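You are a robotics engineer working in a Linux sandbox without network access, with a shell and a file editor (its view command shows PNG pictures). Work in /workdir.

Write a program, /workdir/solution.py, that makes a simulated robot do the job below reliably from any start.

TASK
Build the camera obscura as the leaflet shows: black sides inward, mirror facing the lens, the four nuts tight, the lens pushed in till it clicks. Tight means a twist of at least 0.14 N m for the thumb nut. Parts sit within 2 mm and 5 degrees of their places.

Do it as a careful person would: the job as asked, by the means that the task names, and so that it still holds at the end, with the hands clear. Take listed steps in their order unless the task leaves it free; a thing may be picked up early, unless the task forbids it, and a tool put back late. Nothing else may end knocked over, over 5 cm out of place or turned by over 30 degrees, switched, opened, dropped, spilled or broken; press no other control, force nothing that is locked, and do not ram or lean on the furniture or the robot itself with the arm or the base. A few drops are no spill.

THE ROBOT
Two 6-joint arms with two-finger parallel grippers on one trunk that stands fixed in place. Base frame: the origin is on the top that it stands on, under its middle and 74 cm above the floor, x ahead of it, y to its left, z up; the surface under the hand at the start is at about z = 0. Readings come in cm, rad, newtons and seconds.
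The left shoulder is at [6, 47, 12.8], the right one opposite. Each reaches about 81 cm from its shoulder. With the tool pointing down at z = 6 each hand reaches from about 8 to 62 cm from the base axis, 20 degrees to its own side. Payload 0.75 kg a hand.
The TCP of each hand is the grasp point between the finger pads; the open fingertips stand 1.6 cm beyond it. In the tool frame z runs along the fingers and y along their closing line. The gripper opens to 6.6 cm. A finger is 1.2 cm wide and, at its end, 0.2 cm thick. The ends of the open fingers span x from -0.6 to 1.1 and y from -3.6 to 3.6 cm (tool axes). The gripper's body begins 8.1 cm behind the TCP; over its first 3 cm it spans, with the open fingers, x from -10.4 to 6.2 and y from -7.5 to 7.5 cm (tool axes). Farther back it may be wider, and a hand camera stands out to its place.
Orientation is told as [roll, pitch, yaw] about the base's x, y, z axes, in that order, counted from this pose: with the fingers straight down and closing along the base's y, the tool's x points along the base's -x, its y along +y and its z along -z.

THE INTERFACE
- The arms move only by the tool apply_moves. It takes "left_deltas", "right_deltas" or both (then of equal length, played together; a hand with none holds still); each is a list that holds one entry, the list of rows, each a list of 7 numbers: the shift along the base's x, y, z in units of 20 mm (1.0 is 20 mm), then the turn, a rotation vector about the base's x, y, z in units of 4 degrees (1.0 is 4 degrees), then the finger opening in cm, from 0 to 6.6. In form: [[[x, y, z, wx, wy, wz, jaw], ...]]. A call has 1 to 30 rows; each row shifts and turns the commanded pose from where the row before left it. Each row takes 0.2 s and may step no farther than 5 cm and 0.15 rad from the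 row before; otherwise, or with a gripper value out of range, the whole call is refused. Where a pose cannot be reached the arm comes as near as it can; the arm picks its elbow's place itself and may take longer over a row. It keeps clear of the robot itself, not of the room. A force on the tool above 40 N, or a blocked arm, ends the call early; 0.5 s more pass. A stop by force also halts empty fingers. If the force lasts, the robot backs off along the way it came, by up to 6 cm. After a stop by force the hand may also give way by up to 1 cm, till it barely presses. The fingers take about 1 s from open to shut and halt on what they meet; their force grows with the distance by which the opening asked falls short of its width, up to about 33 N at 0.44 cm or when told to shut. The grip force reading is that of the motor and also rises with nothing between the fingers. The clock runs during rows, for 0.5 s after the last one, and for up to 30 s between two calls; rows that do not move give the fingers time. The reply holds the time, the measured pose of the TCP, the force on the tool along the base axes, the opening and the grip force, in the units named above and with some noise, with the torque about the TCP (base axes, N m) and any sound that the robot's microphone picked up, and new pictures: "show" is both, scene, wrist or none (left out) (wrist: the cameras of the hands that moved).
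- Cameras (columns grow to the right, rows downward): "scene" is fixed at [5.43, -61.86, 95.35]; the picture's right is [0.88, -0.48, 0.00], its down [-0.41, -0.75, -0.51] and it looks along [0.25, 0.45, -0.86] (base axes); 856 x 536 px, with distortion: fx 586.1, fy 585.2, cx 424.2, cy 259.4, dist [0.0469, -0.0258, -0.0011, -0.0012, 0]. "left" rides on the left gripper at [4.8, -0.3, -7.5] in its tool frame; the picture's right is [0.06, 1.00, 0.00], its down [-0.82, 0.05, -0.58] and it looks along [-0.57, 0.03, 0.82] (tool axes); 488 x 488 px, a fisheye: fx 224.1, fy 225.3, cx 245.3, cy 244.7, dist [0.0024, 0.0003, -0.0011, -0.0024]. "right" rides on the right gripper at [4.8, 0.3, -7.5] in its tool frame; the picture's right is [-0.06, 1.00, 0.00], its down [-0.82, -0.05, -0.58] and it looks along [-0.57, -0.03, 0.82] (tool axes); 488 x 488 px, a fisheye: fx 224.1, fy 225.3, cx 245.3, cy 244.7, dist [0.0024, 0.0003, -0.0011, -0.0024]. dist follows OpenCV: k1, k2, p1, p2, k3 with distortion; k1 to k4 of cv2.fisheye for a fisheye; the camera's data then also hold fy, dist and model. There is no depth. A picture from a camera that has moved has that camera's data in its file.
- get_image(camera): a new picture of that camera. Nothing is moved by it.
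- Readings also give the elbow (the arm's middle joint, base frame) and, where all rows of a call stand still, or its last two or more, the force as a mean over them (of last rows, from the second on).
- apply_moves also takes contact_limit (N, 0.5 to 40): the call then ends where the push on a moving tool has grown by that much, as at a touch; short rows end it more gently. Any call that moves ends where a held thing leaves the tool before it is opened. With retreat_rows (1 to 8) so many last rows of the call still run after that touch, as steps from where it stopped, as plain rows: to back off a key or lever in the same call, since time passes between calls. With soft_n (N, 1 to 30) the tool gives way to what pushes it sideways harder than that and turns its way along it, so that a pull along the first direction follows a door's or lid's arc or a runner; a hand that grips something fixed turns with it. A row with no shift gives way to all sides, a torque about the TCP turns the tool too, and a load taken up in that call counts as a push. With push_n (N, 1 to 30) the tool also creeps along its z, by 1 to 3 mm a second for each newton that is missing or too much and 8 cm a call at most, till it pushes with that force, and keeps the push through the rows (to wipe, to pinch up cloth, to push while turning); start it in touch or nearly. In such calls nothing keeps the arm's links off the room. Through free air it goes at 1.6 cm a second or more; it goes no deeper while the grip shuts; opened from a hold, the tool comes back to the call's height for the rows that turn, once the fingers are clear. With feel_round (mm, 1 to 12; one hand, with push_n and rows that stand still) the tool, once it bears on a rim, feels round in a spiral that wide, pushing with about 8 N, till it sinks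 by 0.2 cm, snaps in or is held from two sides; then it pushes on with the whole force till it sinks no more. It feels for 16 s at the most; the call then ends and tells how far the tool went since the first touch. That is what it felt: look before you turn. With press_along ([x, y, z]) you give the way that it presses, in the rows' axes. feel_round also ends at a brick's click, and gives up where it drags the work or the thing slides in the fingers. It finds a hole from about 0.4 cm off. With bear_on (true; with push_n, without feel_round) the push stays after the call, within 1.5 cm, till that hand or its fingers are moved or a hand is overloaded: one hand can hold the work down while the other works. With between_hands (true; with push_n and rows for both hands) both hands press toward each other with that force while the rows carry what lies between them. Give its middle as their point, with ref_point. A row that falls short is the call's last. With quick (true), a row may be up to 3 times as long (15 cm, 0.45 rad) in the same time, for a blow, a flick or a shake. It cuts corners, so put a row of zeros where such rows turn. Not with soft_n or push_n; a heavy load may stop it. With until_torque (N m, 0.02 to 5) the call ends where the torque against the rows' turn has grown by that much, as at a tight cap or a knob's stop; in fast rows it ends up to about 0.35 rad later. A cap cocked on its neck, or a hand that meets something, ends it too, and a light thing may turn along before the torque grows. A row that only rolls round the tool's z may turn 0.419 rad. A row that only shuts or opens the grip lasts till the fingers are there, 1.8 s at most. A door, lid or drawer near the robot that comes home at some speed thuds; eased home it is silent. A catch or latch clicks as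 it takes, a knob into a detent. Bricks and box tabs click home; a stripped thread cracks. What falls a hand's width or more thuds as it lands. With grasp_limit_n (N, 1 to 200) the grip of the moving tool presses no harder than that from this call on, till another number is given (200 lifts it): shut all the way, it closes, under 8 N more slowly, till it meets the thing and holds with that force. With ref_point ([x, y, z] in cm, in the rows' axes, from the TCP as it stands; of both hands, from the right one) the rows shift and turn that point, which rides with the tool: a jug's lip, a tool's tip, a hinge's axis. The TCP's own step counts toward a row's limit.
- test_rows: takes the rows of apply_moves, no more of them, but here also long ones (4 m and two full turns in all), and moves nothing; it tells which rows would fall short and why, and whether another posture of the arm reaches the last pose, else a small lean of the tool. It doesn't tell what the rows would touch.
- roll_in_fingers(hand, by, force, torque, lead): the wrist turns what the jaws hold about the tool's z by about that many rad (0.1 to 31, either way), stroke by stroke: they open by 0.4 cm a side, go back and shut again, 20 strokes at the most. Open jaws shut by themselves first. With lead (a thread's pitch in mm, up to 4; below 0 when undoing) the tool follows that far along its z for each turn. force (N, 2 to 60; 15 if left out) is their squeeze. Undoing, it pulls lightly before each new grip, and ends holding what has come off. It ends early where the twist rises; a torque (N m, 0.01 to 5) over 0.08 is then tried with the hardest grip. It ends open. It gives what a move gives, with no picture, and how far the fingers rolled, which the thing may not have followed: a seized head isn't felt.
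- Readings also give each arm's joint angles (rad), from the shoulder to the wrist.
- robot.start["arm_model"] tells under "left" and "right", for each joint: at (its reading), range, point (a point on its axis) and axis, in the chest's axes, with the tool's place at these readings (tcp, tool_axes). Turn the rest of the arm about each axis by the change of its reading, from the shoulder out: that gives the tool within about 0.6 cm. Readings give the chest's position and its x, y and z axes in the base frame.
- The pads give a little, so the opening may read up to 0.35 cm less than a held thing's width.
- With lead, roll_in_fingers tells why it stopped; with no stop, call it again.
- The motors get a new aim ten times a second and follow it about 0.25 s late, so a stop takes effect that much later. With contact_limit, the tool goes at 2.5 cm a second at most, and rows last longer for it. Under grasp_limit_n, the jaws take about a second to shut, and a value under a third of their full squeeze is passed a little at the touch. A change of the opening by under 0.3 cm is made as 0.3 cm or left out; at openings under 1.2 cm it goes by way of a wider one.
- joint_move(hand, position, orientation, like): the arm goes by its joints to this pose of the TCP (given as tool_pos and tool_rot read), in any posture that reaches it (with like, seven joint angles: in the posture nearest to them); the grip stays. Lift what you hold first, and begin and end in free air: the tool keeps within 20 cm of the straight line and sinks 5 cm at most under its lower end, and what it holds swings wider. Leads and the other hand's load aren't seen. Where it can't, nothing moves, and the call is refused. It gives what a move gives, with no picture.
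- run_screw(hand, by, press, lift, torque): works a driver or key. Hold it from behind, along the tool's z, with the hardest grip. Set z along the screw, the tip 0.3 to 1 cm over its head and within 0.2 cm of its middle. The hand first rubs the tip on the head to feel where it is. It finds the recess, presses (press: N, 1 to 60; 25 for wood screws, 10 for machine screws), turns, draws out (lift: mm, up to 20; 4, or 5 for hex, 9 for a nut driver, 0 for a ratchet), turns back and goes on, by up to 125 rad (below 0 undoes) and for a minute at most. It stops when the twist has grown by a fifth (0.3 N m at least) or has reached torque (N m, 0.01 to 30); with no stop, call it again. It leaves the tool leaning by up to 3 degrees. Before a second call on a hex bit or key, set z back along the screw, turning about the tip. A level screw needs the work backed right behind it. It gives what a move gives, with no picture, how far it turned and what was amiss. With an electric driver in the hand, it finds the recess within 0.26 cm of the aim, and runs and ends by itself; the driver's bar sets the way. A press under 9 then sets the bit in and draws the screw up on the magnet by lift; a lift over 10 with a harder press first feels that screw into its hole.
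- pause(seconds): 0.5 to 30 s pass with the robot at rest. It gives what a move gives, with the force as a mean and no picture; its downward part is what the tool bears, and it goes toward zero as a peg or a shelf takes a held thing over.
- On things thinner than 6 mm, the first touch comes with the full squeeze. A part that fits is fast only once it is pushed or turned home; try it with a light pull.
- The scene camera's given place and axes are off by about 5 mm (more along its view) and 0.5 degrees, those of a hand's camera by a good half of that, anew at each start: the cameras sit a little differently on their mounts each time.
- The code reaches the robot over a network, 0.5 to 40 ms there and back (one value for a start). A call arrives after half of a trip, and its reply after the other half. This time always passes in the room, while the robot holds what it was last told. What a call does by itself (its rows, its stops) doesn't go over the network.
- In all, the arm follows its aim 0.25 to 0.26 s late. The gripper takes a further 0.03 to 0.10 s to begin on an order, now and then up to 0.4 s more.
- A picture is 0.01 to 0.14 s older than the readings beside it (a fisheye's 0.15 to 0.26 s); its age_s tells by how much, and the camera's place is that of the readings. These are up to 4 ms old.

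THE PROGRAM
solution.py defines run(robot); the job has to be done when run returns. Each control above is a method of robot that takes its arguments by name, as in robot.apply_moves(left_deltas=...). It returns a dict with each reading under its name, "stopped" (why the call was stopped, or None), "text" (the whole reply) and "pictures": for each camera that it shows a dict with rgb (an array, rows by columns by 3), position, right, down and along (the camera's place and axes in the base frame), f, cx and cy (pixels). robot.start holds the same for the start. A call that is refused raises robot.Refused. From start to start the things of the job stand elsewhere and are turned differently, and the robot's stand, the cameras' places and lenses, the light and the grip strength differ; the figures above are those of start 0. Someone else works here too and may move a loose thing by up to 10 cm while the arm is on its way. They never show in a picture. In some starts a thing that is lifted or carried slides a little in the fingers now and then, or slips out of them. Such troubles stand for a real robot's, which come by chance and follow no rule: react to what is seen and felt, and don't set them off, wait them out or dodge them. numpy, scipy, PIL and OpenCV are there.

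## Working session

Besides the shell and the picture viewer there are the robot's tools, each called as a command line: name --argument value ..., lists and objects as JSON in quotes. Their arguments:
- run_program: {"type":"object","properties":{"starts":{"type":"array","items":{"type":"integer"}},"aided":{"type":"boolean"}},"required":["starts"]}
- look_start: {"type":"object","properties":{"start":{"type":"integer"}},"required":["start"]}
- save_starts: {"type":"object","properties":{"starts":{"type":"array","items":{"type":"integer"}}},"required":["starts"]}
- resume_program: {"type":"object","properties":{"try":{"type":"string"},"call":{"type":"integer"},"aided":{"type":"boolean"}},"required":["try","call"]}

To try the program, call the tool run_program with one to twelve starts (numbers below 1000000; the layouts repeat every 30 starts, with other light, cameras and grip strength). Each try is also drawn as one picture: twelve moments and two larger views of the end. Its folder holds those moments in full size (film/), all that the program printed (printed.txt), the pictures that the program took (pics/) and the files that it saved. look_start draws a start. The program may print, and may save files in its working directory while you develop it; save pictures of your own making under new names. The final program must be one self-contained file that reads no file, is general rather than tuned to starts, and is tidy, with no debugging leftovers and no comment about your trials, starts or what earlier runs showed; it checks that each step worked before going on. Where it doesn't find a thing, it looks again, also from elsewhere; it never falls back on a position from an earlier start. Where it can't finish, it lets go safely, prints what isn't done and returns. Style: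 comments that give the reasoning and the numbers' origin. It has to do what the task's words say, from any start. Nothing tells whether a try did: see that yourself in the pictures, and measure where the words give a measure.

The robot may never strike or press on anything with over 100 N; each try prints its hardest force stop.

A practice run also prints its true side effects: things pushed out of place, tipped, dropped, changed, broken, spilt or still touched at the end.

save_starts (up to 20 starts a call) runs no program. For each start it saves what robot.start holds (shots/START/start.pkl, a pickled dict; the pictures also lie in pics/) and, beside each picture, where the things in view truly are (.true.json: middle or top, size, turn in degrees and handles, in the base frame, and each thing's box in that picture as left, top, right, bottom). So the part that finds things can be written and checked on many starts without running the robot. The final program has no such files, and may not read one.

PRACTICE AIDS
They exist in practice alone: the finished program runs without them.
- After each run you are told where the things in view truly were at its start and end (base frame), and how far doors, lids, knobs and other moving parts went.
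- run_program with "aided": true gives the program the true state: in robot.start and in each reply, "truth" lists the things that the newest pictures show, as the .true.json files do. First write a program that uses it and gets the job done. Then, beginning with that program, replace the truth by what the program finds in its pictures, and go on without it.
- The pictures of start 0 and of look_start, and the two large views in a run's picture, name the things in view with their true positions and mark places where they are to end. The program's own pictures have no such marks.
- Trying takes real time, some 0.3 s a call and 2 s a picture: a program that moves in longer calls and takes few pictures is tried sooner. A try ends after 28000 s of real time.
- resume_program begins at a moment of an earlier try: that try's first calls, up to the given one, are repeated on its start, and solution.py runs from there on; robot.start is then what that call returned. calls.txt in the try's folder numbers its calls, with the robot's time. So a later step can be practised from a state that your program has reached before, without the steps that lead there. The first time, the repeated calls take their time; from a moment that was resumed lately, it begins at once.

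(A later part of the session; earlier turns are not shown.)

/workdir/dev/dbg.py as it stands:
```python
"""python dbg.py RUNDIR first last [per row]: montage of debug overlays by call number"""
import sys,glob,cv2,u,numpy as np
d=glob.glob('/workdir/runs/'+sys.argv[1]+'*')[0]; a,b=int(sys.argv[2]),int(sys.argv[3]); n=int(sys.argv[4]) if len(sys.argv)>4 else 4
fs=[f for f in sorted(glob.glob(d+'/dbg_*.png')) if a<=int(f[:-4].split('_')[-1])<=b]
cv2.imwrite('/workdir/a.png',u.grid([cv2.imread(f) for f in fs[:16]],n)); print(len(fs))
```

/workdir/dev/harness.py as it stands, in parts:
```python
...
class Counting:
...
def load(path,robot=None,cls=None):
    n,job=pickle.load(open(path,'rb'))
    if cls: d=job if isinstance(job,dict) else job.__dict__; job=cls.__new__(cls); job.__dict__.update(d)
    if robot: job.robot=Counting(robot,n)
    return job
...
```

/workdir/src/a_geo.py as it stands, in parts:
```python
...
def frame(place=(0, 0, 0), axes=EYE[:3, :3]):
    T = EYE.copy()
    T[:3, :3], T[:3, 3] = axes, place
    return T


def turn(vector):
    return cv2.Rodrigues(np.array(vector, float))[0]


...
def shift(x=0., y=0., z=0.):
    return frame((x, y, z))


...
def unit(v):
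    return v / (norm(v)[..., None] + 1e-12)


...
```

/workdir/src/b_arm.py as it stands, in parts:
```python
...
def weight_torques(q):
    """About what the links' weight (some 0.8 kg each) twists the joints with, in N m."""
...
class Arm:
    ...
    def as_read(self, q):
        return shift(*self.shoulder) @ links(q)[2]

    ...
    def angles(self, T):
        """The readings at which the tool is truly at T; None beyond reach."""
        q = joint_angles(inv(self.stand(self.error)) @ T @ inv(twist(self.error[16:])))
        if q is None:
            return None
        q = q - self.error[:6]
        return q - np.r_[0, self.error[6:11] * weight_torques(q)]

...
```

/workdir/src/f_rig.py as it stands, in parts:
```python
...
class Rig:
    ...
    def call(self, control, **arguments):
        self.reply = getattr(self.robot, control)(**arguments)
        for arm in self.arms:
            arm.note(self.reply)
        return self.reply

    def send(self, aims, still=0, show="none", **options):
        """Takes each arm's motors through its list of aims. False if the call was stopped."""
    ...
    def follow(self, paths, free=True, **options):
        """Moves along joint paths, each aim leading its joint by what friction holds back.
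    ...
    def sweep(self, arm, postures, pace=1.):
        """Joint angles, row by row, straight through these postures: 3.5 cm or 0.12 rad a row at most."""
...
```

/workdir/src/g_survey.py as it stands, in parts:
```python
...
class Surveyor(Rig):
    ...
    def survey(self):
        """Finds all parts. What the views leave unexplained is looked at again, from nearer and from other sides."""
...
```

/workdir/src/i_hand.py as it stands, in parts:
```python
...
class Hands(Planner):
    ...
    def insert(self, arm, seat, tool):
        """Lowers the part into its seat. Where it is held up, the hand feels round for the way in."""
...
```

run_program --starts '[24,18,11]'

```text
start 24: the program ran to its end; ended at 345 s after 145 calls; force stops 0; side effects: obscura post0 is still touched; picture: runs/023_start24/film.png
truly, at the start (base frame, cm): camera base middle [17.8, -8.7, 5.5], turned -102.0 degrees; mirror block middle [27.6, -45.2, 3.1], turned -94.0 degrees; grooved post middle [26.8, 5.2, 4.0], turned 148.0 degrees; grooved post middle [36.1, -16.0, 4.0], turned 80.0 degrees; grooved post middle [13.9, 19.2, 4.0], turned -11.0 degrees; grooved post middle [35.9, 9.7, 4.0], turned -45.0 degrees; side panel middle [7.9, 9.7, 4.6], turned -60.0 degrees; side panel middle [18.5, 13.3, 4.6], turned -90.0 degrees; end panel middle [26.6, 17.8, 4.6], turned -88.0 degrees; lens board middle [6.7, 29.8, 4.6], turned -56.0 degrees; top plate middle [21.8, -31.9, 1.4], turned -165.0 degrees; frosted screen middle [-4.3, -29.0, 0.7], turned -68.0 degrees; viewing hood middle [22.8, -59.9, 2.8], turned -81.0 degrees; thumb nut middle [37.3, -22.9, 0.6], turned 71.0 degrees; thumb nut middle [-1.7, -21.6, 0.6], turned 85.0 degrees; thumb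 nut middle [30.9, -19.6, 0.6], turned -100.0 degrees
truly, at the end (base frame, cm): camera base middle [17.3, -7.3, 5.5], turned -107.0 degrees; mirror block middle [27.6, -45.2, 3.1], turned -94.0 degrees; grooved post middle [15.3, 0.8, 5.7], turned -108.0 degrees; grooved post middle [36.1, -16.0, 4.0], turned 80.0 degrees; grooved post middle [13.9, 19.2, 4.0], turned -11.0 degrees; grooved post middle [35.9, 9.7, 4.0], turned -45.0 degrees; side panel middle [7.9, 9.7, 4.6], turned -60.0 degrees; side panel middle [18.5, 13.3, 4.6], turned -90.0 degrees; end panel middle [26.6, 17.8, 4.6], turned -88.0 degrees; lens board middle [6.7, 29.8, 4.6], turned -56.0 degrees; top plate middle [21.8, -31.9, 1.4], turned -165.0 degrees; frosted screen middle [-4.3, -29.0, 0.7], turned -68.0 degrees; viewing hood middle [22.8, -59.9, 2.8], turned -81.0 degrees; thumb nut middle [3.1, -9.7, 0.6], turned 68.0 degrees; thumb nut middle [37.3, -22.9, 0.6], turned 71.0 degrees; thumb nut middle [-1.7, -21.6, 0.6], turned 85.0 degrees
rod 1
{'peck': [3, 3, 1, 3], 'bounce': [1, 1, 1, 1], 'wide': [2, 1, 1, 1], 'tilt': [3, 1, 1, 1]}

start 18: the program ran to its end; ended at 476 s after 243 calls; force stops 14, the hardest at 58 N; side effects: obscura post3 is still touched; picture: runs/023_start18/film.png
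truly, at the start (base frame, cm): camera base middle [20.2, 9.3, 5.5], turned 1.0 degrees; mirror block middle [19.4, -30.7, 3.1], turned -88.0 degrees; grooved post middle [41.1, 26.8, 4.0], turned 87.0 degrees; grooved post middle [46.3, 30.2, 4.0], turned -71.0 degrees; grooved post middle [46.5, 44.5, 4.0], turned -107.0 degrees; grooved post middle [33.3, 31.2, 4.0], turned 92.0 degrees; side panel middle [21.8, 28.5, 4.6], turned -94.0 degrees; side panel middle [32.7, 20.5, 4.6], turned -88.0 degrees; end panel middle [28.3, 39.6, 4.6], turned -52.0 degrees; lens board middle [10.4, 32.5, 4.6], turned -120.0 degrees; top plate middle [26.2, -11.3, 1.4], turned 12.0 degrees; frosted screen middle [60.4, -32.4, 0.7], turned -169.0 degrees; viewing hood middle [44.1, -20.1, 2.8], turned 72.0 degrees; thumb nut middle [32.9, 50.7, 0.6], turned 65.0 degrees; thumb nut middle [38.9, 1.6, 0.6], turned -131.0 degrees; thumb nut middle [37.3, 10.8, 0.6], turned 77.0 degrees
truly, at the end (base frame, cm): camera base middle [25.4, 6.0, 5.9], turned 55.0 degrees; mirror block middle [19.4, -30.7, 3.1], turned -88.0 degrees; grooved post middle [41.1, 26.8, 4.0], turned 87.0 degrees; grooved post middle [46.3, 30.2, 4.0], turned -71.0 degrees; grooved post middle [46.5, 44.5, 4.0], turned -107.0 degrees; grooved post middle [26.6, 14.2, 13.0], turned -170.0 degrees; side panel middle [21.8, 28.5, 4.6], turned -94.0 degrees; side panel middle [32.7, 20.5, 4.6], turned -88.0 degrees; end panel middle [28.3, 39.6, 4.6], turned -52.0 degrees; lens board middle [10.4, 32.5, 4.6], turned -120.0 degrees; top plate middle [26.3, -11.5, 1.4], turned 11.0 degrees; frosted screen middle [60.4, -32.4, 0.7], turned -169.0 degrees; viewing hood middle [44.1, -20.1, 2.8], turned 72.0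 degrees; thumb nut middle [32.9, 50.7, 0.6], turned 65.0 degrees; thumb nut middle [38.9, 1.6, 0.6], turned -131.0 degrees; thumb nut middle [37.3, 10.8, 0.6], turned 77.0 degrees
rod 3
{'peck': [-1, -1, 5, 9], 'bounce': [-1, -1, -1, -1], 'wide': [-1, 2, -1, -1], 'tilt': [-1, 1, -1, -1]}

start 11: the program ran to its end; ended at 308 s after 153 calls; force stops 0; side effects: obscura post2 is still touched; picture: runs/023_start11/film.png
truly, at the start (base frame, cm): camera base middle [25.6, 3.8, 5.5], turned -9.0 degrees; mirror block middle [18.1, -28.9, 3.1], turned -91.0 degrees; grooved post middle [47.3, 5.7, 4.0], turned -33.0 degrees; grooved post middle [47.2, 30.7, 4.0], turned -141.0 degrees; grooved post middle [8.3, 9.7, 4.0], turned 28.0 degrees; grooved post middle [11.2, 26.6, 4.0], turned -64.0 degrees; side panel middle [25.8, 25.3, 4.6], turned -97.0 degrees; side panel middle [35.2, 22.5, 4.6], turned -82.0 degrees; end panel middle [37.2, 37.5, 4.6], turned -81.0 degrees; lens board middle [20.4, 37.7, 4.6], turned -102.0 degrees; top plate middle [33.4, -25.9, 1.4], turned -177.0 degrees; frosted screen middle [44.7, -40.1, 0.7], turned 22.0 degrees; viewing hood middle [48.3, -7.8, 2.8], turned -98.0 degrees; thumb nut middle [44.9, -17.2, 0.6], turned -105.0 degrees; thumb nut middle [13.2, -15.7, 0.6], turned -120.0 degrees; thumb nut middle [24.2, -12.7, 0.6], turned -24.0 degrees
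truly, at the end (base frame, cm): camera base middle [24.7, 4.8, 5.5], turned -17.0 degrees; mirror block middle [18.1, -28.9, 3.1], turned -91.0 degrees; grooved post middle [47.3, 5.7, 4.0], turned -33.0 degrees; grooved post middle [47.2, 30.7, 4.0], turned -141.0 degrees; grooved post middle [16.6, 2.7, 5.8], turned -17.0 degrees; grooved post middle [11.2, 26.6, 4.0], turned -64.0 degrees; side panel middle [25.8, 25.3, 4.6], turned -97.0 degrees; side panel middle [35.2, 22.5, 4.6], turned -82.0 degrees; end panel middle [37.2, 37.5, 4.6], turned -81.0 degrees; lens board middle [20.4, 37.7, 4.6], turned -102.0 degrees; top plate middle [33.4, -25.9, 1.4], turned -177.0 degrees; frosted screen middle [44.7, -40.1, 0.7], turned 22.0 degrees; viewing hood middle [48.3, -7.8, 2.8], turned -98.0 degrees; thumb nut middle [44.9, -17.2, 0.6], turned -105.0 degrees; thumb nut middle [13.2, -15.7, 0.6], turned -120.0 degrees; thumb nut middle [24.2, -12.7, 0.6], turned -24.0 degrees
rod 1
{'peck': [-1, 1, 1, 1], 'bounce': [3, 1, 1, 1], 'wide': [1, 1, 1, 1], 'tilt': [3, 1, 1, 1]}
```

```bash
cd /workdir; sed -n '/aimed off/,$p' runs/023_start18/log.txt | cut -c1-140 | head -42; echo; sed -n '/aimed off/,$p' runs/023_start24/log.txt | cut -c1-120 | head -40
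```

```text
    42 aimed off mm [0.7 0.8 3.2] deg [-0.   0.   0.2] Fz -2.8 gap 2.13
[aimed] call 42 t=150 cpu=42
    44 rod off mm [ 1.5 -0.1 97.5] deg [-0.8 -0.6 -0.3] Fz -0.1 gap 2.13
    48 rod off mm [ 0.9 -1.3 96.8] deg [-0.6 -0.5 -0.3] Fz 4.3 gap 2.13
    52 rod off mm [-0.5  1.3 89.3] deg [-0.2 -0.3  0.4] Fz 1.0 gap 2.13
rod 3
[low] call 54 t=168 cpu=42
   stop: ['stopped in row 3 (left hand): the force on the tool passed its limit at 44 N (the readings are from after the stop); the commande
    56 build 0.35 mm [-0.6 -0.6  0.1] deg [0.  0.1 0.9]
   stop: ['stopped in row 2 (left hand): the force on the tool passed its limit at 54 N (the readings are from after the stop); the commande
    58 peck off mm [ 8.2 -2.7 24. ] deg [-1.9 -1.7  0.1] Fz 1.4 gap 2.07
   stop: ['stopped in row 2 (left hand): the force on the tool passed its limit at 41 N (the readings are from after the stop); the commande
    60 peck off mm [ 8.4 -2.8 24. ] deg [-2.  -1.8  0.2] Fz -0.3 gap 2.07
   stop: ['stopped in row 2 (left hand): the force on the tool passed its limit at 44 N (the readings are from after the stop); the commande
    63 peck off mm [ 8.4 -2.8 24. ] deg [-2.  -1.8 -0. ] Fz -0.1 gap 2.07
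    65 peck off mm [ 8.5 -2.7 24.1] deg [-2.  -1.8  0.1] Fz 35.9 gap 2.07
   stop: ['stopped in row 2 (left hand): the force on the tool passed its limit at 49 N (the readings are from after the stop); the commande
    68 peck off mm [ 8.2 -2.8 24. ] deg [-1.9 -1.7 -0. ] Fz 0.9 gap 2.07
   stop: ['stopped in row 2 (left hand): the force on the tool passed its limit at 42 N (the readings are from after the stop); the commande
    70 peck off mm [ 8.4 -2.8 24. ] deg [-2.  -1.8  0.2] Fz 1.0 gap 2.07
   stop: ['stopped in row 2 (left hand): the force on the tool passed its limit at 44 N (the readings are from after the stop); the commande
    73 peck off mm [ 8.3 -2.8 24. ] deg [-2.  -1.8  0.1] Fz 0.7 gap 2.07
    75 peck off mm [ 8.5 -2.7 24. ] deg [-2.  -1.8  0.2] Fz 38.2 gap 2.07
   stop: ['stopped in row 2 (left hand): the force on the tool passed its limit at 46 N (the readings are from after the stop); the commande
    78 peck off mm [ 8.4 -2.9 24. ] deg [-2.  -1.8  0.2] Fz 1.4 gap 2.07
    80 peck off mm [ 8.5 -2.8 24. ] deg [-2.1 -1.8  0.1] Fz 36.0 gap 2.07
   stop: ['stopped in row 2 (left hand): the force on the tool passed its limit at 48 N (the readings are from after the stop); the commande
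    83 peck off mm [ 8.4 -2.9 24. ] deg [-2.  -1.8  0.3] Fz 1.9 gap 2.07
    85 peck off mm [ 8.5 -2.8 24. ] deg [-2.1 -1.8  0.1] Fz 33.5 gap 2.07
    90 build 0.36 mm [-0.1  0.3 -0.3] deg [ 0.   0.1 -0.2]
   stop: ['stopped in row 2 (left hand): the force on the tool passed its limit at 51 N (the readings are from after the stop); the commande
    92 bounce off mm [ 7.7 -1.8 24.4] deg [-1.5 -1.5  0.6] Fz 11.7 gap 2.07
    93 bounce off mm [ 7.4 -1.  25.1] deg [-1.5 -1.5  0.6] Fz 0.7 gap 2.07
    94 bounce off mm [ 7.7 -1.4 24.5] deg [-1.5 -1.6  0.6] Fz 7.8 gap 2.07
   stop: ['stopped in row 3 (left hand): the force on the tool passed its limit at 42 N (the readings are from after the stop); the commande
    97 build 0.36 mm [-0.1 -0.2  0.3] deg [ 0.   0.1 -0.1]
    99 wide off mm [ 4.   2.4 24.1] deg [0.8 0.2 0.4] Fz 9.8 gap 2.07
   100 wide off mm [ 2.9  3.1 24.1] deg [0.6 0.  0.2] Fz -1.7 gap 2.07
   101 wide off mm [ 4.2  1.8 24.1] deg [ 0.7 -0.4  0.2] Fz 0.8 gap 2.07
   stop: ['stopped in row 3 (left hand): the force on the tool passed its limit at 43 N (the readings are from after the stop); the commande
   104 build 0.36 mm [-1.5  0.  -0.1] deg [0.  0.1 0.7]
   106 tilt off mm [ 2.7  6.  22.4] deg [1.5 0.3 0.2] Fz 3.8 gap 2.07

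    43 aimed off mm [-0.1  0.6  2.7] deg [ 0.2 -0.1  0.3] Fz 2.8 gap 2.1
[aimed] call 43 t=188 cpu=58
    45 rod off mm [ 0.2  0.3 75.2] deg [-0.6  0.6 -0.4] Fz 2.7 gap 2.1
rod 1
[low] call 47 t=194 cpu=58
    49 build 0.81 mm [-0.4  0.   0.4] deg [-0.1  0.   0. ]
    51 peck off mm [-0.4  0.4  3.8] deg [-0.1 -0.  -0. ] Fz 10.6 gap 2.1
    53 peck off mm [0.2 0.3 2.9] deg [-0.3  0.5 -0.2] Fz 7.4 gap 2.1
    56 peck off mm [-0.2 -0.3  0. ] deg [-0.1 -0.1  0.1] Fz 6.6 gap 2.1
    59 build 0.82 mm [ 0.2 -0.6  0.5] deg [-0.   0.1 -0. ]
    61 bounce off mm [ 0.6 -0.3 -0.4] deg [ 0.3 -1.2 -0.2] Fz 7.1 gap 2.1
    64 build 0.82 mm [-0.3  0.8 -0.1] deg [-0.   0.1 -0.2]
    66 wide off mm [ 1.  -0.6  3.4] deg [ 0.4 -1.  -0.7] Fz 11.0 gap 2.1
    67 wide off mm [ 0.3 -1.1 -0.2] deg [ 0.6 -1.7 -0.6] Fz -1.9 gap 2.1
    70 build 0.82 mm [-1.5  1.4 -0. ] deg [-0.   0.  -0.8]
    72 tilt off mm [1.8 1.  2.6] deg [ 0.3 -1.9 -0.5] Fz 8.7 gap 2.1
    73 tilt off mm [1.4 1.3 4.2] deg [ 0.3 -2.3 -0.7] Fz 1.0 gap 2.06
    74 tilt off mm [2.7 1.4 1.8] deg [ 0.4 -2.5 -0.7] Fz -0.8 gap 2.06
    77 build 0.82 mm [0.4 0.8 0.6] deg [-0.1 -0.  -0.6]
    79 peck off mm [ 1.  -0.4  4.3] deg [ 0.3 -0.7 -0. ] Fz 3.0 gap 2.06
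    81 peck off mm [0.8 0.7 5. ] deg [ 0.3 -0.5 -0. ] Fz 4.8 gap 2.06
    84 peck off mm [-0.2 -0.3  1. ] deg [-0.   0.  -0.1] Fz 14.2 gap 2.1
    87 build 0.81 mm [-0.5  1.3 -0.6] deg [-0.   0.1 -0.6]
    89 bounce off mm [2.7 0.5 1.5] deg [ 1.  -2.3 -0.3] Fz -0.8 gap 2.06
    92 build 0.81 mm [-0.1  0.6  0.1] deg [-0.  -0.  -0.2]
    94 wide off mm [1.9 0.9 1.4] deg [ 1.1 -1.5 -0.6] Fz 0.7 gap 2.06
    97 build 0.81 mm [-0.3  1.   0.4] deg [-0.  -0.1 -0.3]
    99 tilt off mm [1.8 0.4 0.7] deg [ 0.4 -1.1 -0.5] Fz 1.3 gap 2.06
   102 build 0.81 mm [-0.   0.8 -0.9] deg [ 0.1  0.1 -0.3]
   104 peck off mm [ 0.4 -0.7  1.4] deg [-0.1 -0.2 -0.3] Fz -0.7 gap 2.06
   107 build 0.81 mm [-0.6  2.   0.2] deg [ 0.   0.  -0.7]
   109 bounce off mm [ 2.4  0.7 -2.7] deg [ 1.2 -1.5 -0.6] Fz 1.2 gap 2.06
   112 build 0.82 mm [ 0.1  0.  -0. ] deg [ 0. -0.  0.]
   114 wide off mm [-2.6 -1.6 -2.6] deg [-0.1 -0.  -0.1] Fz -3.8 gap 2.06
   117 build 0.82 mm [-1.1  2.1  0.2] deg [-0.   0.  -0.6]
   119 tilt off mm [2.6 1.4 0.7] deg [ 1.2 -1.9 -0.6] Fz 0.1 gap 2.1
   122 build 0.82 mm [-0.5  0.8 -0.1] deg [ 0.   0.  -0.2]
   124 peck off mm [ 1.  -0.7  4.9] deg [-0.  -0.9  0.2] Fz 4.2 gap 2.06
   126 peck off mm [-0.  -0.7  3.6] deg [-0.  -0.5 -0.2] Fz 1.2 gap 2.06
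   129 peck off mm [-1.  -0.7 -0.1] deg [ 0.   0.3 -0.3] Fz 10.1 gap 2.06
```

```bash
cd /workdir; sed -n '/survey\]/,/aimed off/p' runs/023_start18/log.txt | cut -c1-140; sed -n '/low\]/,$p' runs/023_start11/log.txt | cut -c1-120 | head -24; cd dev; python dbg.py 023_start18 30 60 4
```

```text
[survey] call 23 t=99 cpu=41
    24 part 0.85 0.69 0.60 0.75 mm [-0.8  0.   0.5] deg [-0.1 -0.  -0.1]
  take post left cost 0.0 lean 0
    27 part 0.80 0.67 0.59 0.69 mm [ 0.3 -0.2  0.7] deg [-0.  -0.1  0. ]
    32 at grasp off mm [-0.1 -0.3  1.1] deg [ 0.  -0.2 -0.1] Fz 0.5 gap 4.01
    33 shut off mm [ 2.2 -0.1  1.5] deg [-0.1 -0.2  0.1] Fz 0.9 gap 2.13
    34 hold 0.70 0.72 mm [-0.2 -0.   0.1] deg [-0.  -0.   0.2]
    36 hold 0.67 0.73 mm [-0.5 -0.   0.5] deg [-0.1  0.9  0.1]
    36 build 0.75 mm [-0.1  0.1 -0.7] deg [-0.   0.1 -0.2]
    38 hold 0.66 0.69 mm [-0.3 -0.   0.2] deg [-0.1  0.2 -0.1]
    38 build 0.74 mm [-0.2 -0.2  0.8] deg [-0.1 -0.   0.1]
    42 aimed off mm [0.7 0.8 3.2] deg [-0.   0.   0.2] Fz -2.8 gap 2.13
[low] call 40 t=140 cpu=44
    42 build 0.59 mm [ 0.   0.9 -0.1] deg [ 0.2 -0.2 -0.3]
    44 peck off mm [ 0.  -0.4  3.5] deg [-0.3 -0.1  0.3] Fz 0.2 gap 2.15
    46 peck off mm [-0.2 -0.2  4.3] deg [-0.3 -0.  -0. ] Fz 1.2 gap 2.15
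    49 peck off mm [-0.3  0.2  3.3] deg [ 0.2  0.1 -0.1] Fz 14.7 gap 2.15
    51 peck off mm [-0.3 -0.1  3.2] deg [-0.2  0.1 -0.3] Fz 13.9 gap 2.15
    54 peck off mm [-0.1 -0.4  3. ] deg [-0.3 -0.1  0.1] Fz 13.9 gap 2.15
    56 peck off mm [-0.3  0.6  3.2] deg [ 0.1  0.2 -0.1] Fz 17.0 gap 2.15
    59 peck off mm [-0.3  0.7  3.2] deg [ 0.3  0.2 -0.1] Fz 19.4 gap 2.15
    61 peck off mm [-0.2  0.7  3.1] deg [ 0.2  0.  -0. ] Fz 16.0 gap 2.15
    64 peck off mm [-0.1  0.9  2.8] deg [ 0.1  0.1 -0. ] Fz 15.1 gap 2.15
    66 peck off mm [-0.5  1.1  2.8] deg [ 0.4  0.2 -0. ] Fz 22.9 gap 2.15
    69 peck off mm [-0.3  0.9  2.7] deg [ 0.2  0.1 -0. ] Fz 11.8 gap 2.15
    71 peck off mm [-0.   1.   2.3] deg [0.3 0.1 0. ] Fz 18.2 gap 2.15
    76 build 0.57 mm [-0.4  1.   0.2] deg [ 0.  -0.  -0.5]
    78 bounce off mm [ 1.2 -1.9  2.4] deg [-1.3 -0.8 -0.4] Fz 11.4 gap 2.15
    79 bounce off mm [ 1.4 -2.3  2.4] deg [-1.7 -1.  -0.4] Fz 1.9 gap 2.15
    80 bounce off mm [ 1.7 -2.8  2.2] deg [-2.  -1.1 -0.4] Fz 4.7 gap 2.15
    83 build 0.58 mm [0.1 0.3 0.2] deg [ 0.1 -0.1 -0.5]
    85 wide off mm [ 0.4 -3.9  2.2] deg [-2.  -0.4 -0.2] Fz 11.6 gap 2.15
    88 build 0.57 mm [-1.8  0.2 -0. ] deg [-0.  -0.  -0.2]
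    90 tilt off mm [0.4 0.  2.8] deg [-1.1 -0.1 -0.3] Fz 3.4 gap 2.15
    91 tilt off mm [0.4 0.3 4.5] deg [-1.4 -0.2 -0. ] Fz 1.2 gap 2.15
    92 tilt off mm [ 0.9 -0.3  1.5] deg [-1.6 -0.5 -0.1] Fz -2.5 gap 2.15
6
```

View /workdir/a.png

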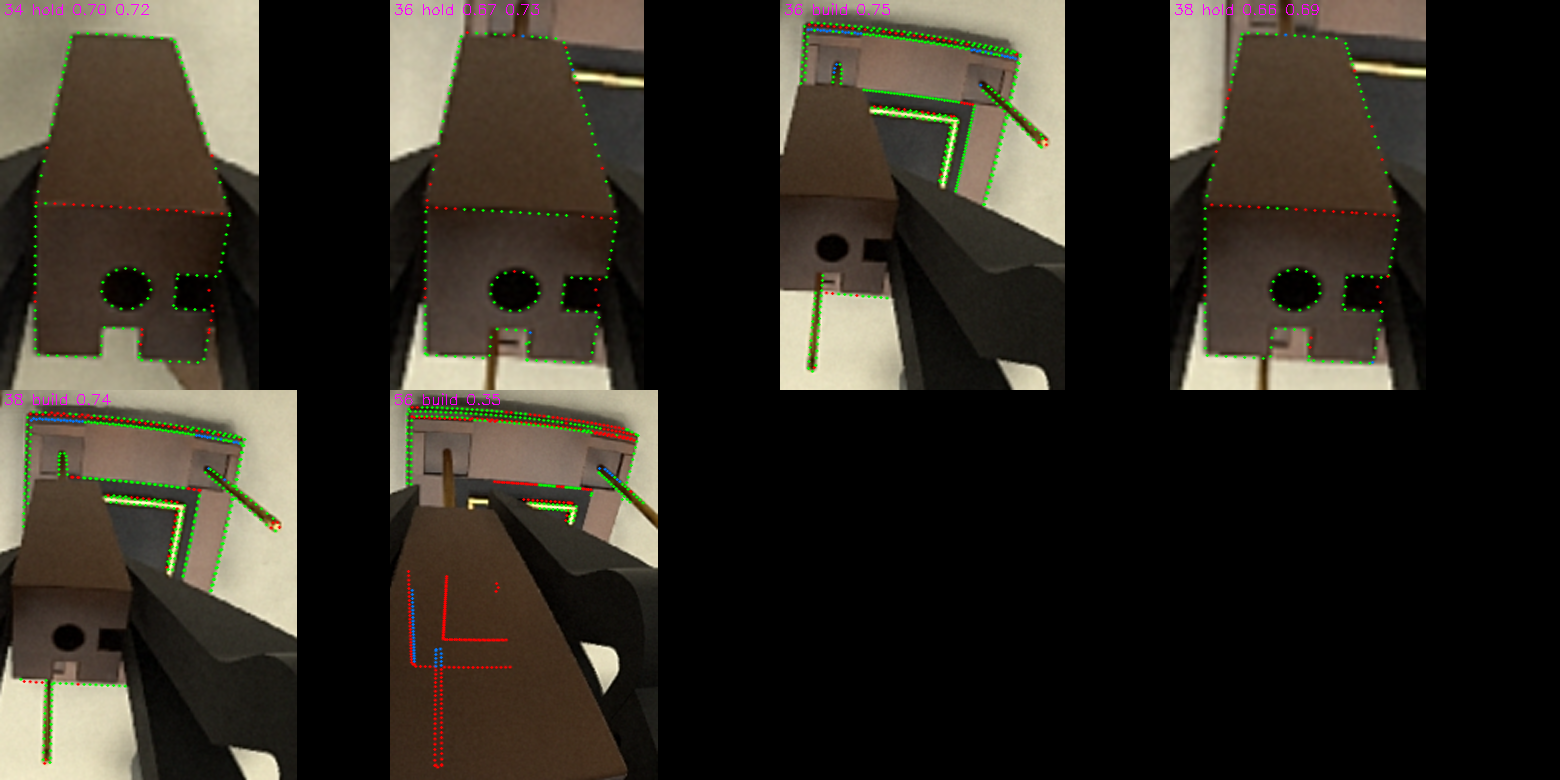

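```bash
cd /workdir
grep -h "survey\]" runs/023_start*/log.txt; cat > solution.py <<'E'
import os; os.environ['OPENBLAS_NUM_THREADS']='1'
import sys; sys.path.insert(0,'/workdir/dev')
from harness import *
from i_hand import *
class J(Hands,Debug): pass
@quiet
def run(robot):
    job=J(Counting(robot)); job.floor=0; D=[]
    for x,y,z,lean in ((25,40,16,0),(30,22,16,0),(36,16,16,0),(40,12,18,30),(42,8,18,45)):
        q0={a:a.angles(shift(x,a.side*y,z)@turn4(a,x,y,lean)) for a in job.arms}
        job.follow({a:job.sweep(a,[a.q,q0[a]]) for a in job.arms})
        for a in job.arms:
            P=a.as_read(q0[a])
            job.call('joint_move',hand=a.name,position=P[:3,3].tolist(),orientation=Rotation.from_matrix((P@inv(DOWN))[:3,:3]).as_euler('xyz').tolist()); a.aim=q0[a]
        L={a:[] for a in job.arms}; F={a:[] for a in job.arms}
        for k in range(8):
            d=(-1)**k*np.array([12,36,20,14,14,14])*1e-3*np.array([1,1,1,1,-1,1])
            job.send({a:[q0[a],q0[a]+d] for a in job.arms})
            for a in job.arms: L[a].append(a.aim-a.q); F[a].append(job.reply[a.name+'_wrist_force'][2])
        for a in job.arms:
            l=np.array(L[a])*1e3; p,m=l[2::2],l[1::2]
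            print(a.name[0],'tau',weight_torques(q0[a])[:2].round(1),'half',np.abs((p.mean(0)-m.mean(0))/2).round(1),'mid',((p.mean(0)+m.mean(0))/2).round(0),'sd',np.sqrt((p.var(0,ddof=1)+m.var(0,ddof=1))/2).round(1),'Fz %.1f %.1f'%(np.mean(F[a][::2]),np.mean(F[a][1::2])))
def turn4(a,x,y,lean):
    o=unit(np.r_[x-6,a.side*(y-47),0]); return frame((0,0,0),turn(np.cross(o,[0,0,1])*lean*DEG))@DOWN
E
```

```text
[survey] call 21 t=87 cpu=43
[survey] call 23 t=99 cpu=41
[survey] call 30 t=157 cpu=57
```

run_program --starts '[11,18,24]'

```text
start 11: the program ran to its end; ended at 54 s after 55 calls; force stops 0; side effects: none; picture: runs/024_start11/film.png
truly, at the start (base frame, cm): camera base middle [25.6, 3.8, 5.5], turned -9.0 degrees; mirror block middle [18.1, -28.9, 3.1], turned -91.0 degrees; grooved post middle [47.3, 5.7, 4.0], turned -33.0 degrees; grooved post middle [47.2, 30.7, 4.0], turned -141.0 degrees; grooved post middle [8.3, 9.7, 4.0], turned 28.0 degrees; grooved post middle [11.2, 26.6, 4.0], turned -64.0 degrees; side panel middle [25.8, 25.3, 4.6], turned -97.0 degrees; side panel middle [35.2, 22.5, 4.6], turned -82.0 degrees; end panel middle [37.2, 37.5, 4.6], turned -81.0 degrees; lens board middle [20.4, 37.7, 4.6], turned -102.0 degrees; top plate middle [33.4, -25.9, 1.4], turned -177.0 degrees; frosted screen middle [44.7, -40.1, 0.7], turned 22.0 degrees; viewing hood middle [48.3, -7.8, 2.8], turned -98.0 degrees; thumb nut middle [44.9, -17.2, 0.6], turned -105.0 degrees; thumb nut middle [13.2, -15.7, 0.6], turned -120.0 degrees; thumb nut middle [24.2, -12.7, 0.6], turned -24.0 degrees
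truly, at the end (base frame, cm): camera base middle [25.6, 3.8, 5.5], turned -9.0 degrees; mirror block middle [18.1, -28.9, 3.1], turned -91.0 degrees; grooved post middle [47.3, 5.7, 4.0], turned -33.0 degrees; grooved post middle [47.2, 30.7, 4.0], turned -141.0 degrees; grooved post middle [8.3, 9.7, 4.0], turned 28.0 degrees; grooved post middle [11.2, 26.6, 4.0], turned -64.0 degrees; side panel middle [25.8, 25.3, 4.6], turned -97.0 degrees; side panel middle [35.2, 22.5, 4.6], turned -82.0 degrees; end panel middle [37.2, 37.5, 4.6], turned -81.0 degrees; lens board middle [20.4, 37.7, 4.6], turned -102.0 degrees; top plate middle [33.4, -25.9, 1.4], turned -177.0 degrees; frosted screen middle [44.7, -40.1, 0.7], turned 22.0 degrees; viewing hood middle [48.3, -7.8, 2.8], turned -98.0 degrees; thumb nut middle [44.9, -17.2, 0.6], turned -105.0 degrees; thumb nut middle [13.2, -15.7, 0.6], turned -120.0 degrees; thumb nut middle [24.2, -12.7, 0.6], turned -24.0 degrees

start 18: the program ran to its end; ended at 54 s after 55 calls; force stops 0; side effects: none; picture: runs/024_start18/film.png
truly, at the start (base frame, cm): camera base middle [20.2, 9.3, 5.5], turned 1.0 degrees; mirror block middle [19.4, -30.7, 3.1], turned -88.0 degrees; grooved post middle [41.1, 26.8, 4.0], turned 87.0 degrees; grooved post middle [46.3, 30.2, 4.0], turned -71.0 degrees; grooved post middle [46.5, 44.5, 4.0], turned -107.0 degrees; grooved post middle [33.3, 31.2, 4.0], turned 92.0 degrees; side panel middle [21.8, 28.5, 4.6], turned -94.0 degrees; side panel middle [32.7, 20.5, 4.6], turned -88.0 degrees; end panel middle [28.3, 39.6, 4.6], turned -52.0 degrees; lens board middle [10.4, 32.5, 4.6], turned -120.0 degrees; top plate middle [26.2, -11.3,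 1.4], turned 12.0 degrees; frosted screen middle [60.4, -32.4, 0.7], turned -169.0 degrees; viewing hood middle [44.1, -20.1, 2.8], turned 72.0 degrees; thumb nut middle [32.9, 50.7, 0.6], turned 65.0 degrees; thumb nut middle [38.9, 1.6, 0.6], turned -131.0 degrees; thumb nut middle [37.3, 10.8, 0.6], turned 77.0 degrees
truly, at the end (base frame, cm): camera base middle [20.2, 9.3, 5.5], turned 1.0 degrees; mirror block middle [19.4, -30.7, 3.1], turned -88.0 degrees; grooved post middle [41.1, 26.8, 4.0], turned 87.0 degrees; grooved post middle [46.3, 30.2, 4.0], turned -71.0 degrees; grooved post middle [46.5, 44.5, 4.0], turned -107.0 degrees; grooved post middle [33.3, 31.2, 4.0], turned 92.0 degrees; side panel middle [21.8, 28.5, 4.6], turned -94.0 degrees; side panel middle [32.7, 20.5, 4.6], turned -88.0 degrees; end panel middle [28.3, 39.6, 4.6], turned -52.0 degrees; lens board middle [10.4, 32.5, 4.6], turned -120.0 degrees; top plate middle [26.2, -11.3, 1.4], turned 12.0 degrees; frosted screen middle [60.4, -32.4, 0.7], turned -169.0 degrees; viewing hood middle [44.1, -20.1, 2.8], turned 72.0 degrees; thumb nut middle [32.9, 50.7, 0.6], turned 65.0 degrees; thumb nut middle [38.9, 1.6, 0.6], turned -131.0 degrees; thumb nut middle [37.3, 10.8, 0.6], turned 77.0 degrees

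start 24: the program ran to its end; ended at 52 s after 55 calls; force stops 0; side effects: none; picture: runs/024_start24/film.png
truly, at the start (base frame, cm): camera base middle [17.8, -8.7, 5.5], turned -102.0 degrees; mirror block middle [27.6, -45.2, 3.1], turned -94.0 degrees; grooved post middle [26.8, 5.2, 4.0], turned 148.0 degrees; grooved post middle [36.1, -16.0, 4.0], turned 80.0 degrees; grooved post middle [13.9, 19.2, 4.0], turned -11.0 degrees; grooved post middle [35.9, 9.7, 4.0], turned -45.0 degrees; side panel middle [7.9, 9.7, 4.6], turned -60.0 degrees; side panel middle [18.5, 13.3, 4.6], turned -90.0 degrees; end panel middle [26.6, 17.8, 4.6], turned -88.0 degrees; lens board middle [6.7, 29.8, 4.6], turned -56.0 degrees; top plate middle [21.8, -31.9, 1.4], turned -165.0 degrees; frosted screen middle [-4.3, -29.0, 0.7], turned -68.0 degrees; viewing hood middle [22.8, -59.9, 2.8], turned -81.0 degrees; thumb nut middle [37.3, -22.9, 0.6], turned 71.0 degrees; thumb nut middle [-1.7, -21.6, 0.6], turned 85.0 degrees; thumb nut middle [30.9, -19.6, 0.6], turned -100.0 degrees
truly, at the end (base frame, cm): camera base middle [17.8, -8.7, 5.5], turned -102.0 degrees; mirror block middle [27.6, -45.2, 3.1], turned -94.0 degrees; grooved post middle [26.8, 5.2, 4.0], turned 148.0 degrees; grooved post middle [36.1, -16.0, 4.0], turned 80.0 degrees; grooved post middle [13.9, 19.2, 4.0], turned -11.0 degrees; grooved post middle [35.9, 9.7, 4.0], turned -45.0 degrees; side panel middle [7.9, 9.7, 4.6], turned -60.0 degrees; side panel middle [18.5, 13.3, 4.6], turned -90.0 degrees; end panel middle [26.6, 17.8, 4.6], turned -88.0 degrees; lens board middle [6.7, 29.8, 4.6], turned -56.0 degrees; top plate middle [21.8, -31.9, 1.4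], turned -165.0 degrees; frosted screen middle [-4.3, -29.0, 0.7], turned -68.0 degrees; viewing hood middle [22.8, -59.9, 2.8], turned -81.0 degrees; thumb nut middle [37.3, -22.9, 0.6], turned 71.0 degrees; thumb nut middle [-1.7, -21.6, 0.6], turned 85.0 degrees; thumb nut middle [30.9, -19.6, 0.6], turned -100.0 degrees
```

```bash
cd /workdir; for s in 11 18 24; do sort -s -k1,1 runs/024_start$s/log.txt | tr -s ' '; done
```

```text
l tau [1.6 3.6] half [ 2.9 12.6 7.2 3.3 4.3 3.5] mid [-3. -8. -7. 1. 1. -3.] sd [3.5 3.5 3.3 1.1 3.5 2.2] Fz 3.3 -3.9
l tau [4.7 3.6] half [ 1.8 18.4 6.3 4.3 3.3 0.2] mid [ 0. -14. -9. -1. 0. -0.] sd [2.6 2.9 3. 2.1 2. 3. ] Fz 3.7 -3.8
l tau [6.5 3.6] half [ 2.7 20.5 6.4 3.2 3.7 2. ] mid [ -1. -23. -3. -1. -2. -1.] sd [2.1 1.7 4. 3.5 3.8 2.6] Fz 2.8 -4.2
l tau [5.9 3.9] half [ 3.2 20.9 6. 1.9 3.9 4.3] mid [ -3. -19. -6. 3. -3. -5.] sd [1.5 2.9 3.4 0.9 2.7 3.8] Fz 2.8 -4.1
l tau [6.2 3.9] half [ 1.7 20.6 6.2 3.9 3.2 1.4] mid [ 1. -22. -8. -0. 0. 2.] sd [1.9 0.8 3. 7.8 4.4 8.9] Fz 3.2 -5.1
r tau [1.6 3.6] half [ 2.8 12.6 7.8 2.9 2.4 1.5] mid [-6. -8. -5. 1. -1. -6.] sd [3.1 2.2 2.1 3. 1.5 4. ] Fz 3.6 -4.2
r tau [4.7 3.6] half [ 2.3 15.7 8.3 3.5 0.5 1.1] mid [ 1. -17. -5. -0. -2. 0.] sd [3.2 3.5 2.8 2.7 2. 3.9] Fz 3.1 -4.3
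r tau [6.5 3.6] half [ 3.2 18.6 8.3 3.2 2.9 7.5] mid [ -0. -21. -7. -0. -2. -0.] sd [1.9 3. 6.3 1.5 5.1 2.1] Fz 3.4 -4.3
r tau [5.9 3.9] half [ 3.4 19.1 6.8 3.5 0.4 1. ] mid [ -1. -19. -8. 1. -2. -3.] sd [2.3 3.3 3.6 4.7 2. 3.5] Fz 3.4 -4.7
r tau [6.2 3.9] half [ 3.2 19.5 8.8 0.6 4.4 1.9] mid [ 1. -19. -10. -3. -1. 2.] sd [0.8 1.8 4.3 2.6 3.1 4.2] Fz 3.6 -4.3
l tau [1.6 3.6] half [ 3.9 13.8 6.2 2.3 1.2 4. ] mid [-0. -8. -7. 1. -0. -0.] sd [2.6 0.7 3.1 1.8 3.5 3.5] Fz 3.1 -4.4
l tau [4.7 3.6] half [ 2. 17.2 8.1 2.8 3.7 2.1] mid [ -1. -17. -1. 1. -6. 0.] sd [2.3 3.7 2.4 2.3 2.3 3.2] Fz 3.4 -4.0
l tau [6.5 3.6] half [ 2.2 19.7 6.7 2.8 1.9 2.7] mid [ 0. -21. -8. 0. 0. 1.] sd [1.1 3.1 4.2 1.8 2.5 3.3] Fz 3.0 -3.8
l tau [5.9 3.9] half [ 2.5 19.3 6.8 1.2 1.3 7. ] mid [ -1. -18. -8. 0. -1. -0.] sd [0.8 2.1 2.2 3. 1.8 3.2] Fz 2.9 -4.2
l tau [6.2 3.9] half [ 3.4 18.9 7.1 1.5 2.2 5.8] mid [ 1. -21. -4. -2. -5. 3.] sd [2.7 1.5 3.7 6.2 4. 9.3] Fz 3.2 -4.1
r tau [1.6 3.6] half [ 0.7 12.3 9.6 3.3 4. 0.2] mid [ 1. -8. -7. -0. 1. -0.] sd [3.9 2.9 3.1 1.3 2.8 4.7] Fz 4.1 -5.1
r tau [4.7 3.6] half [ 4.5 17.2 9.7 1.7 4.1 4.7] mid [ -2. -17. -5. 1. -0. -1.] sd [2.1 1.7 2.7 1.6 4.5 2.7] Fz 3.5 -4.6
r tau [6.5 3.6] half [ 3.9 20.6 6.9 2.6 0.2 6.3] mid [ 1. -22. -7. 0. 2. -0.] sd [1.2 2.6 3.8 1.2 4.3 3.6] Fz 3.1 -4.3
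r tau [5.9 3.9] half [ 3.7 17.9 10.6 0.2 3.5 5.5] mid [ -1. -21. -7. 3. -1. -4.] sd [3.2 2.5 3.9 5.1 4.3 8. ] Fz 3.5 -4.8
r tau [6.2 3.9] half [ 3.8 19.3 8.3 1.2 2.1 7.9] mid [ 1. -24. -6. 2. -1. -3.] sd [1.9 2.7 4.3 7.2 2.1 6.5] Fz 3.5 -5.2
l tau [1.6 3.6] half [ 3.8 13.3 7.1 2.4 2.7 4.3] mid [-2. -9. -8. 1. 2. -4.] sd [2.8 4. 2.7 2.1 3.2 3. ] Fz 3.4 -4.2
l tau [4.7 3.6] half [ 1.2 17.6 6.4 2.6 1.8 1.5] mid [ 0. -16. -7. -0. 0. 1.] sd [4.5 2.1 1.8 2.5 3.3 5.5] Fz 2.7 -4.3
l tau [6.5 3.6] half [ 3.5 19.7 8.2 2.5 2.9 4.1] mid [ 0. -23. -3. 0. -2. -1.] sd [2.4 4.5 6.2 1.3 3.7 2.1] Fz 2.5 -3.4
l tau [5.9 3.9] half [ 3. 18.1 8.6 2.3 3.2 3.6] mid [ -1. -21. -6. 2. -3. -2.] sd [5.3 5. 5.4 2.9 3.4 7.7] Fz 2.8 -3.8
l tau [6.2 3.9] half [ 2.4 19.7 5.9 0.9 1.3 5.3] mid [ 1. -21. -5. 0. -4. -0.] sd [3.7 2.1 5.1 6.4 4.6 8.1] Fz 2.9 -4.1
r tau [1.6 3.6] half [ 3.1 13.8 9.7 3.3 4.7 2.6] mid [ 1. -10. -3. 1. -3. 2.] sd [2.8 4.1 4.1 1.9 3.3 4.8] Fz 3.9 -4.5
r tau [4.7 3.6] half [ 3.6 19.8 7.5 2.4 3.9 4.1] mid [ 3. -15. -9. -2. 1. 4.] sd [2.5 1.7 3.5 0.8 5.8 3.1] Fz 3.0 -5.1
r tau [6.5 3.6] half [ 1.8 20.9 8.5 3. 3.4 1.7] mid [ 3. -24. -1. -1. -4. 3.] sd [1.8 2.7 4.1 1.8 2.1 3.4] Fz 3.5 -4.0
r tau [5.9 3.9] half [ 2.8 22. 7.3 3.5 4.6 4.4] mid [ 0. -22. -5. 0. -4. -0.] sd [3.3 4.1 6.2 3.4 4.1 5.9] Fz 3.2 -4.7
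r tau [6.2 3.9] half [ 3.2 21.6 7.4 0.1 2.4 5.4] mid [ 0. -20. -9. -2. -1. -0.] sd [1.7 1.7 3.3 5.2 2.2 5.3] Fz 3.4 -4.9
```

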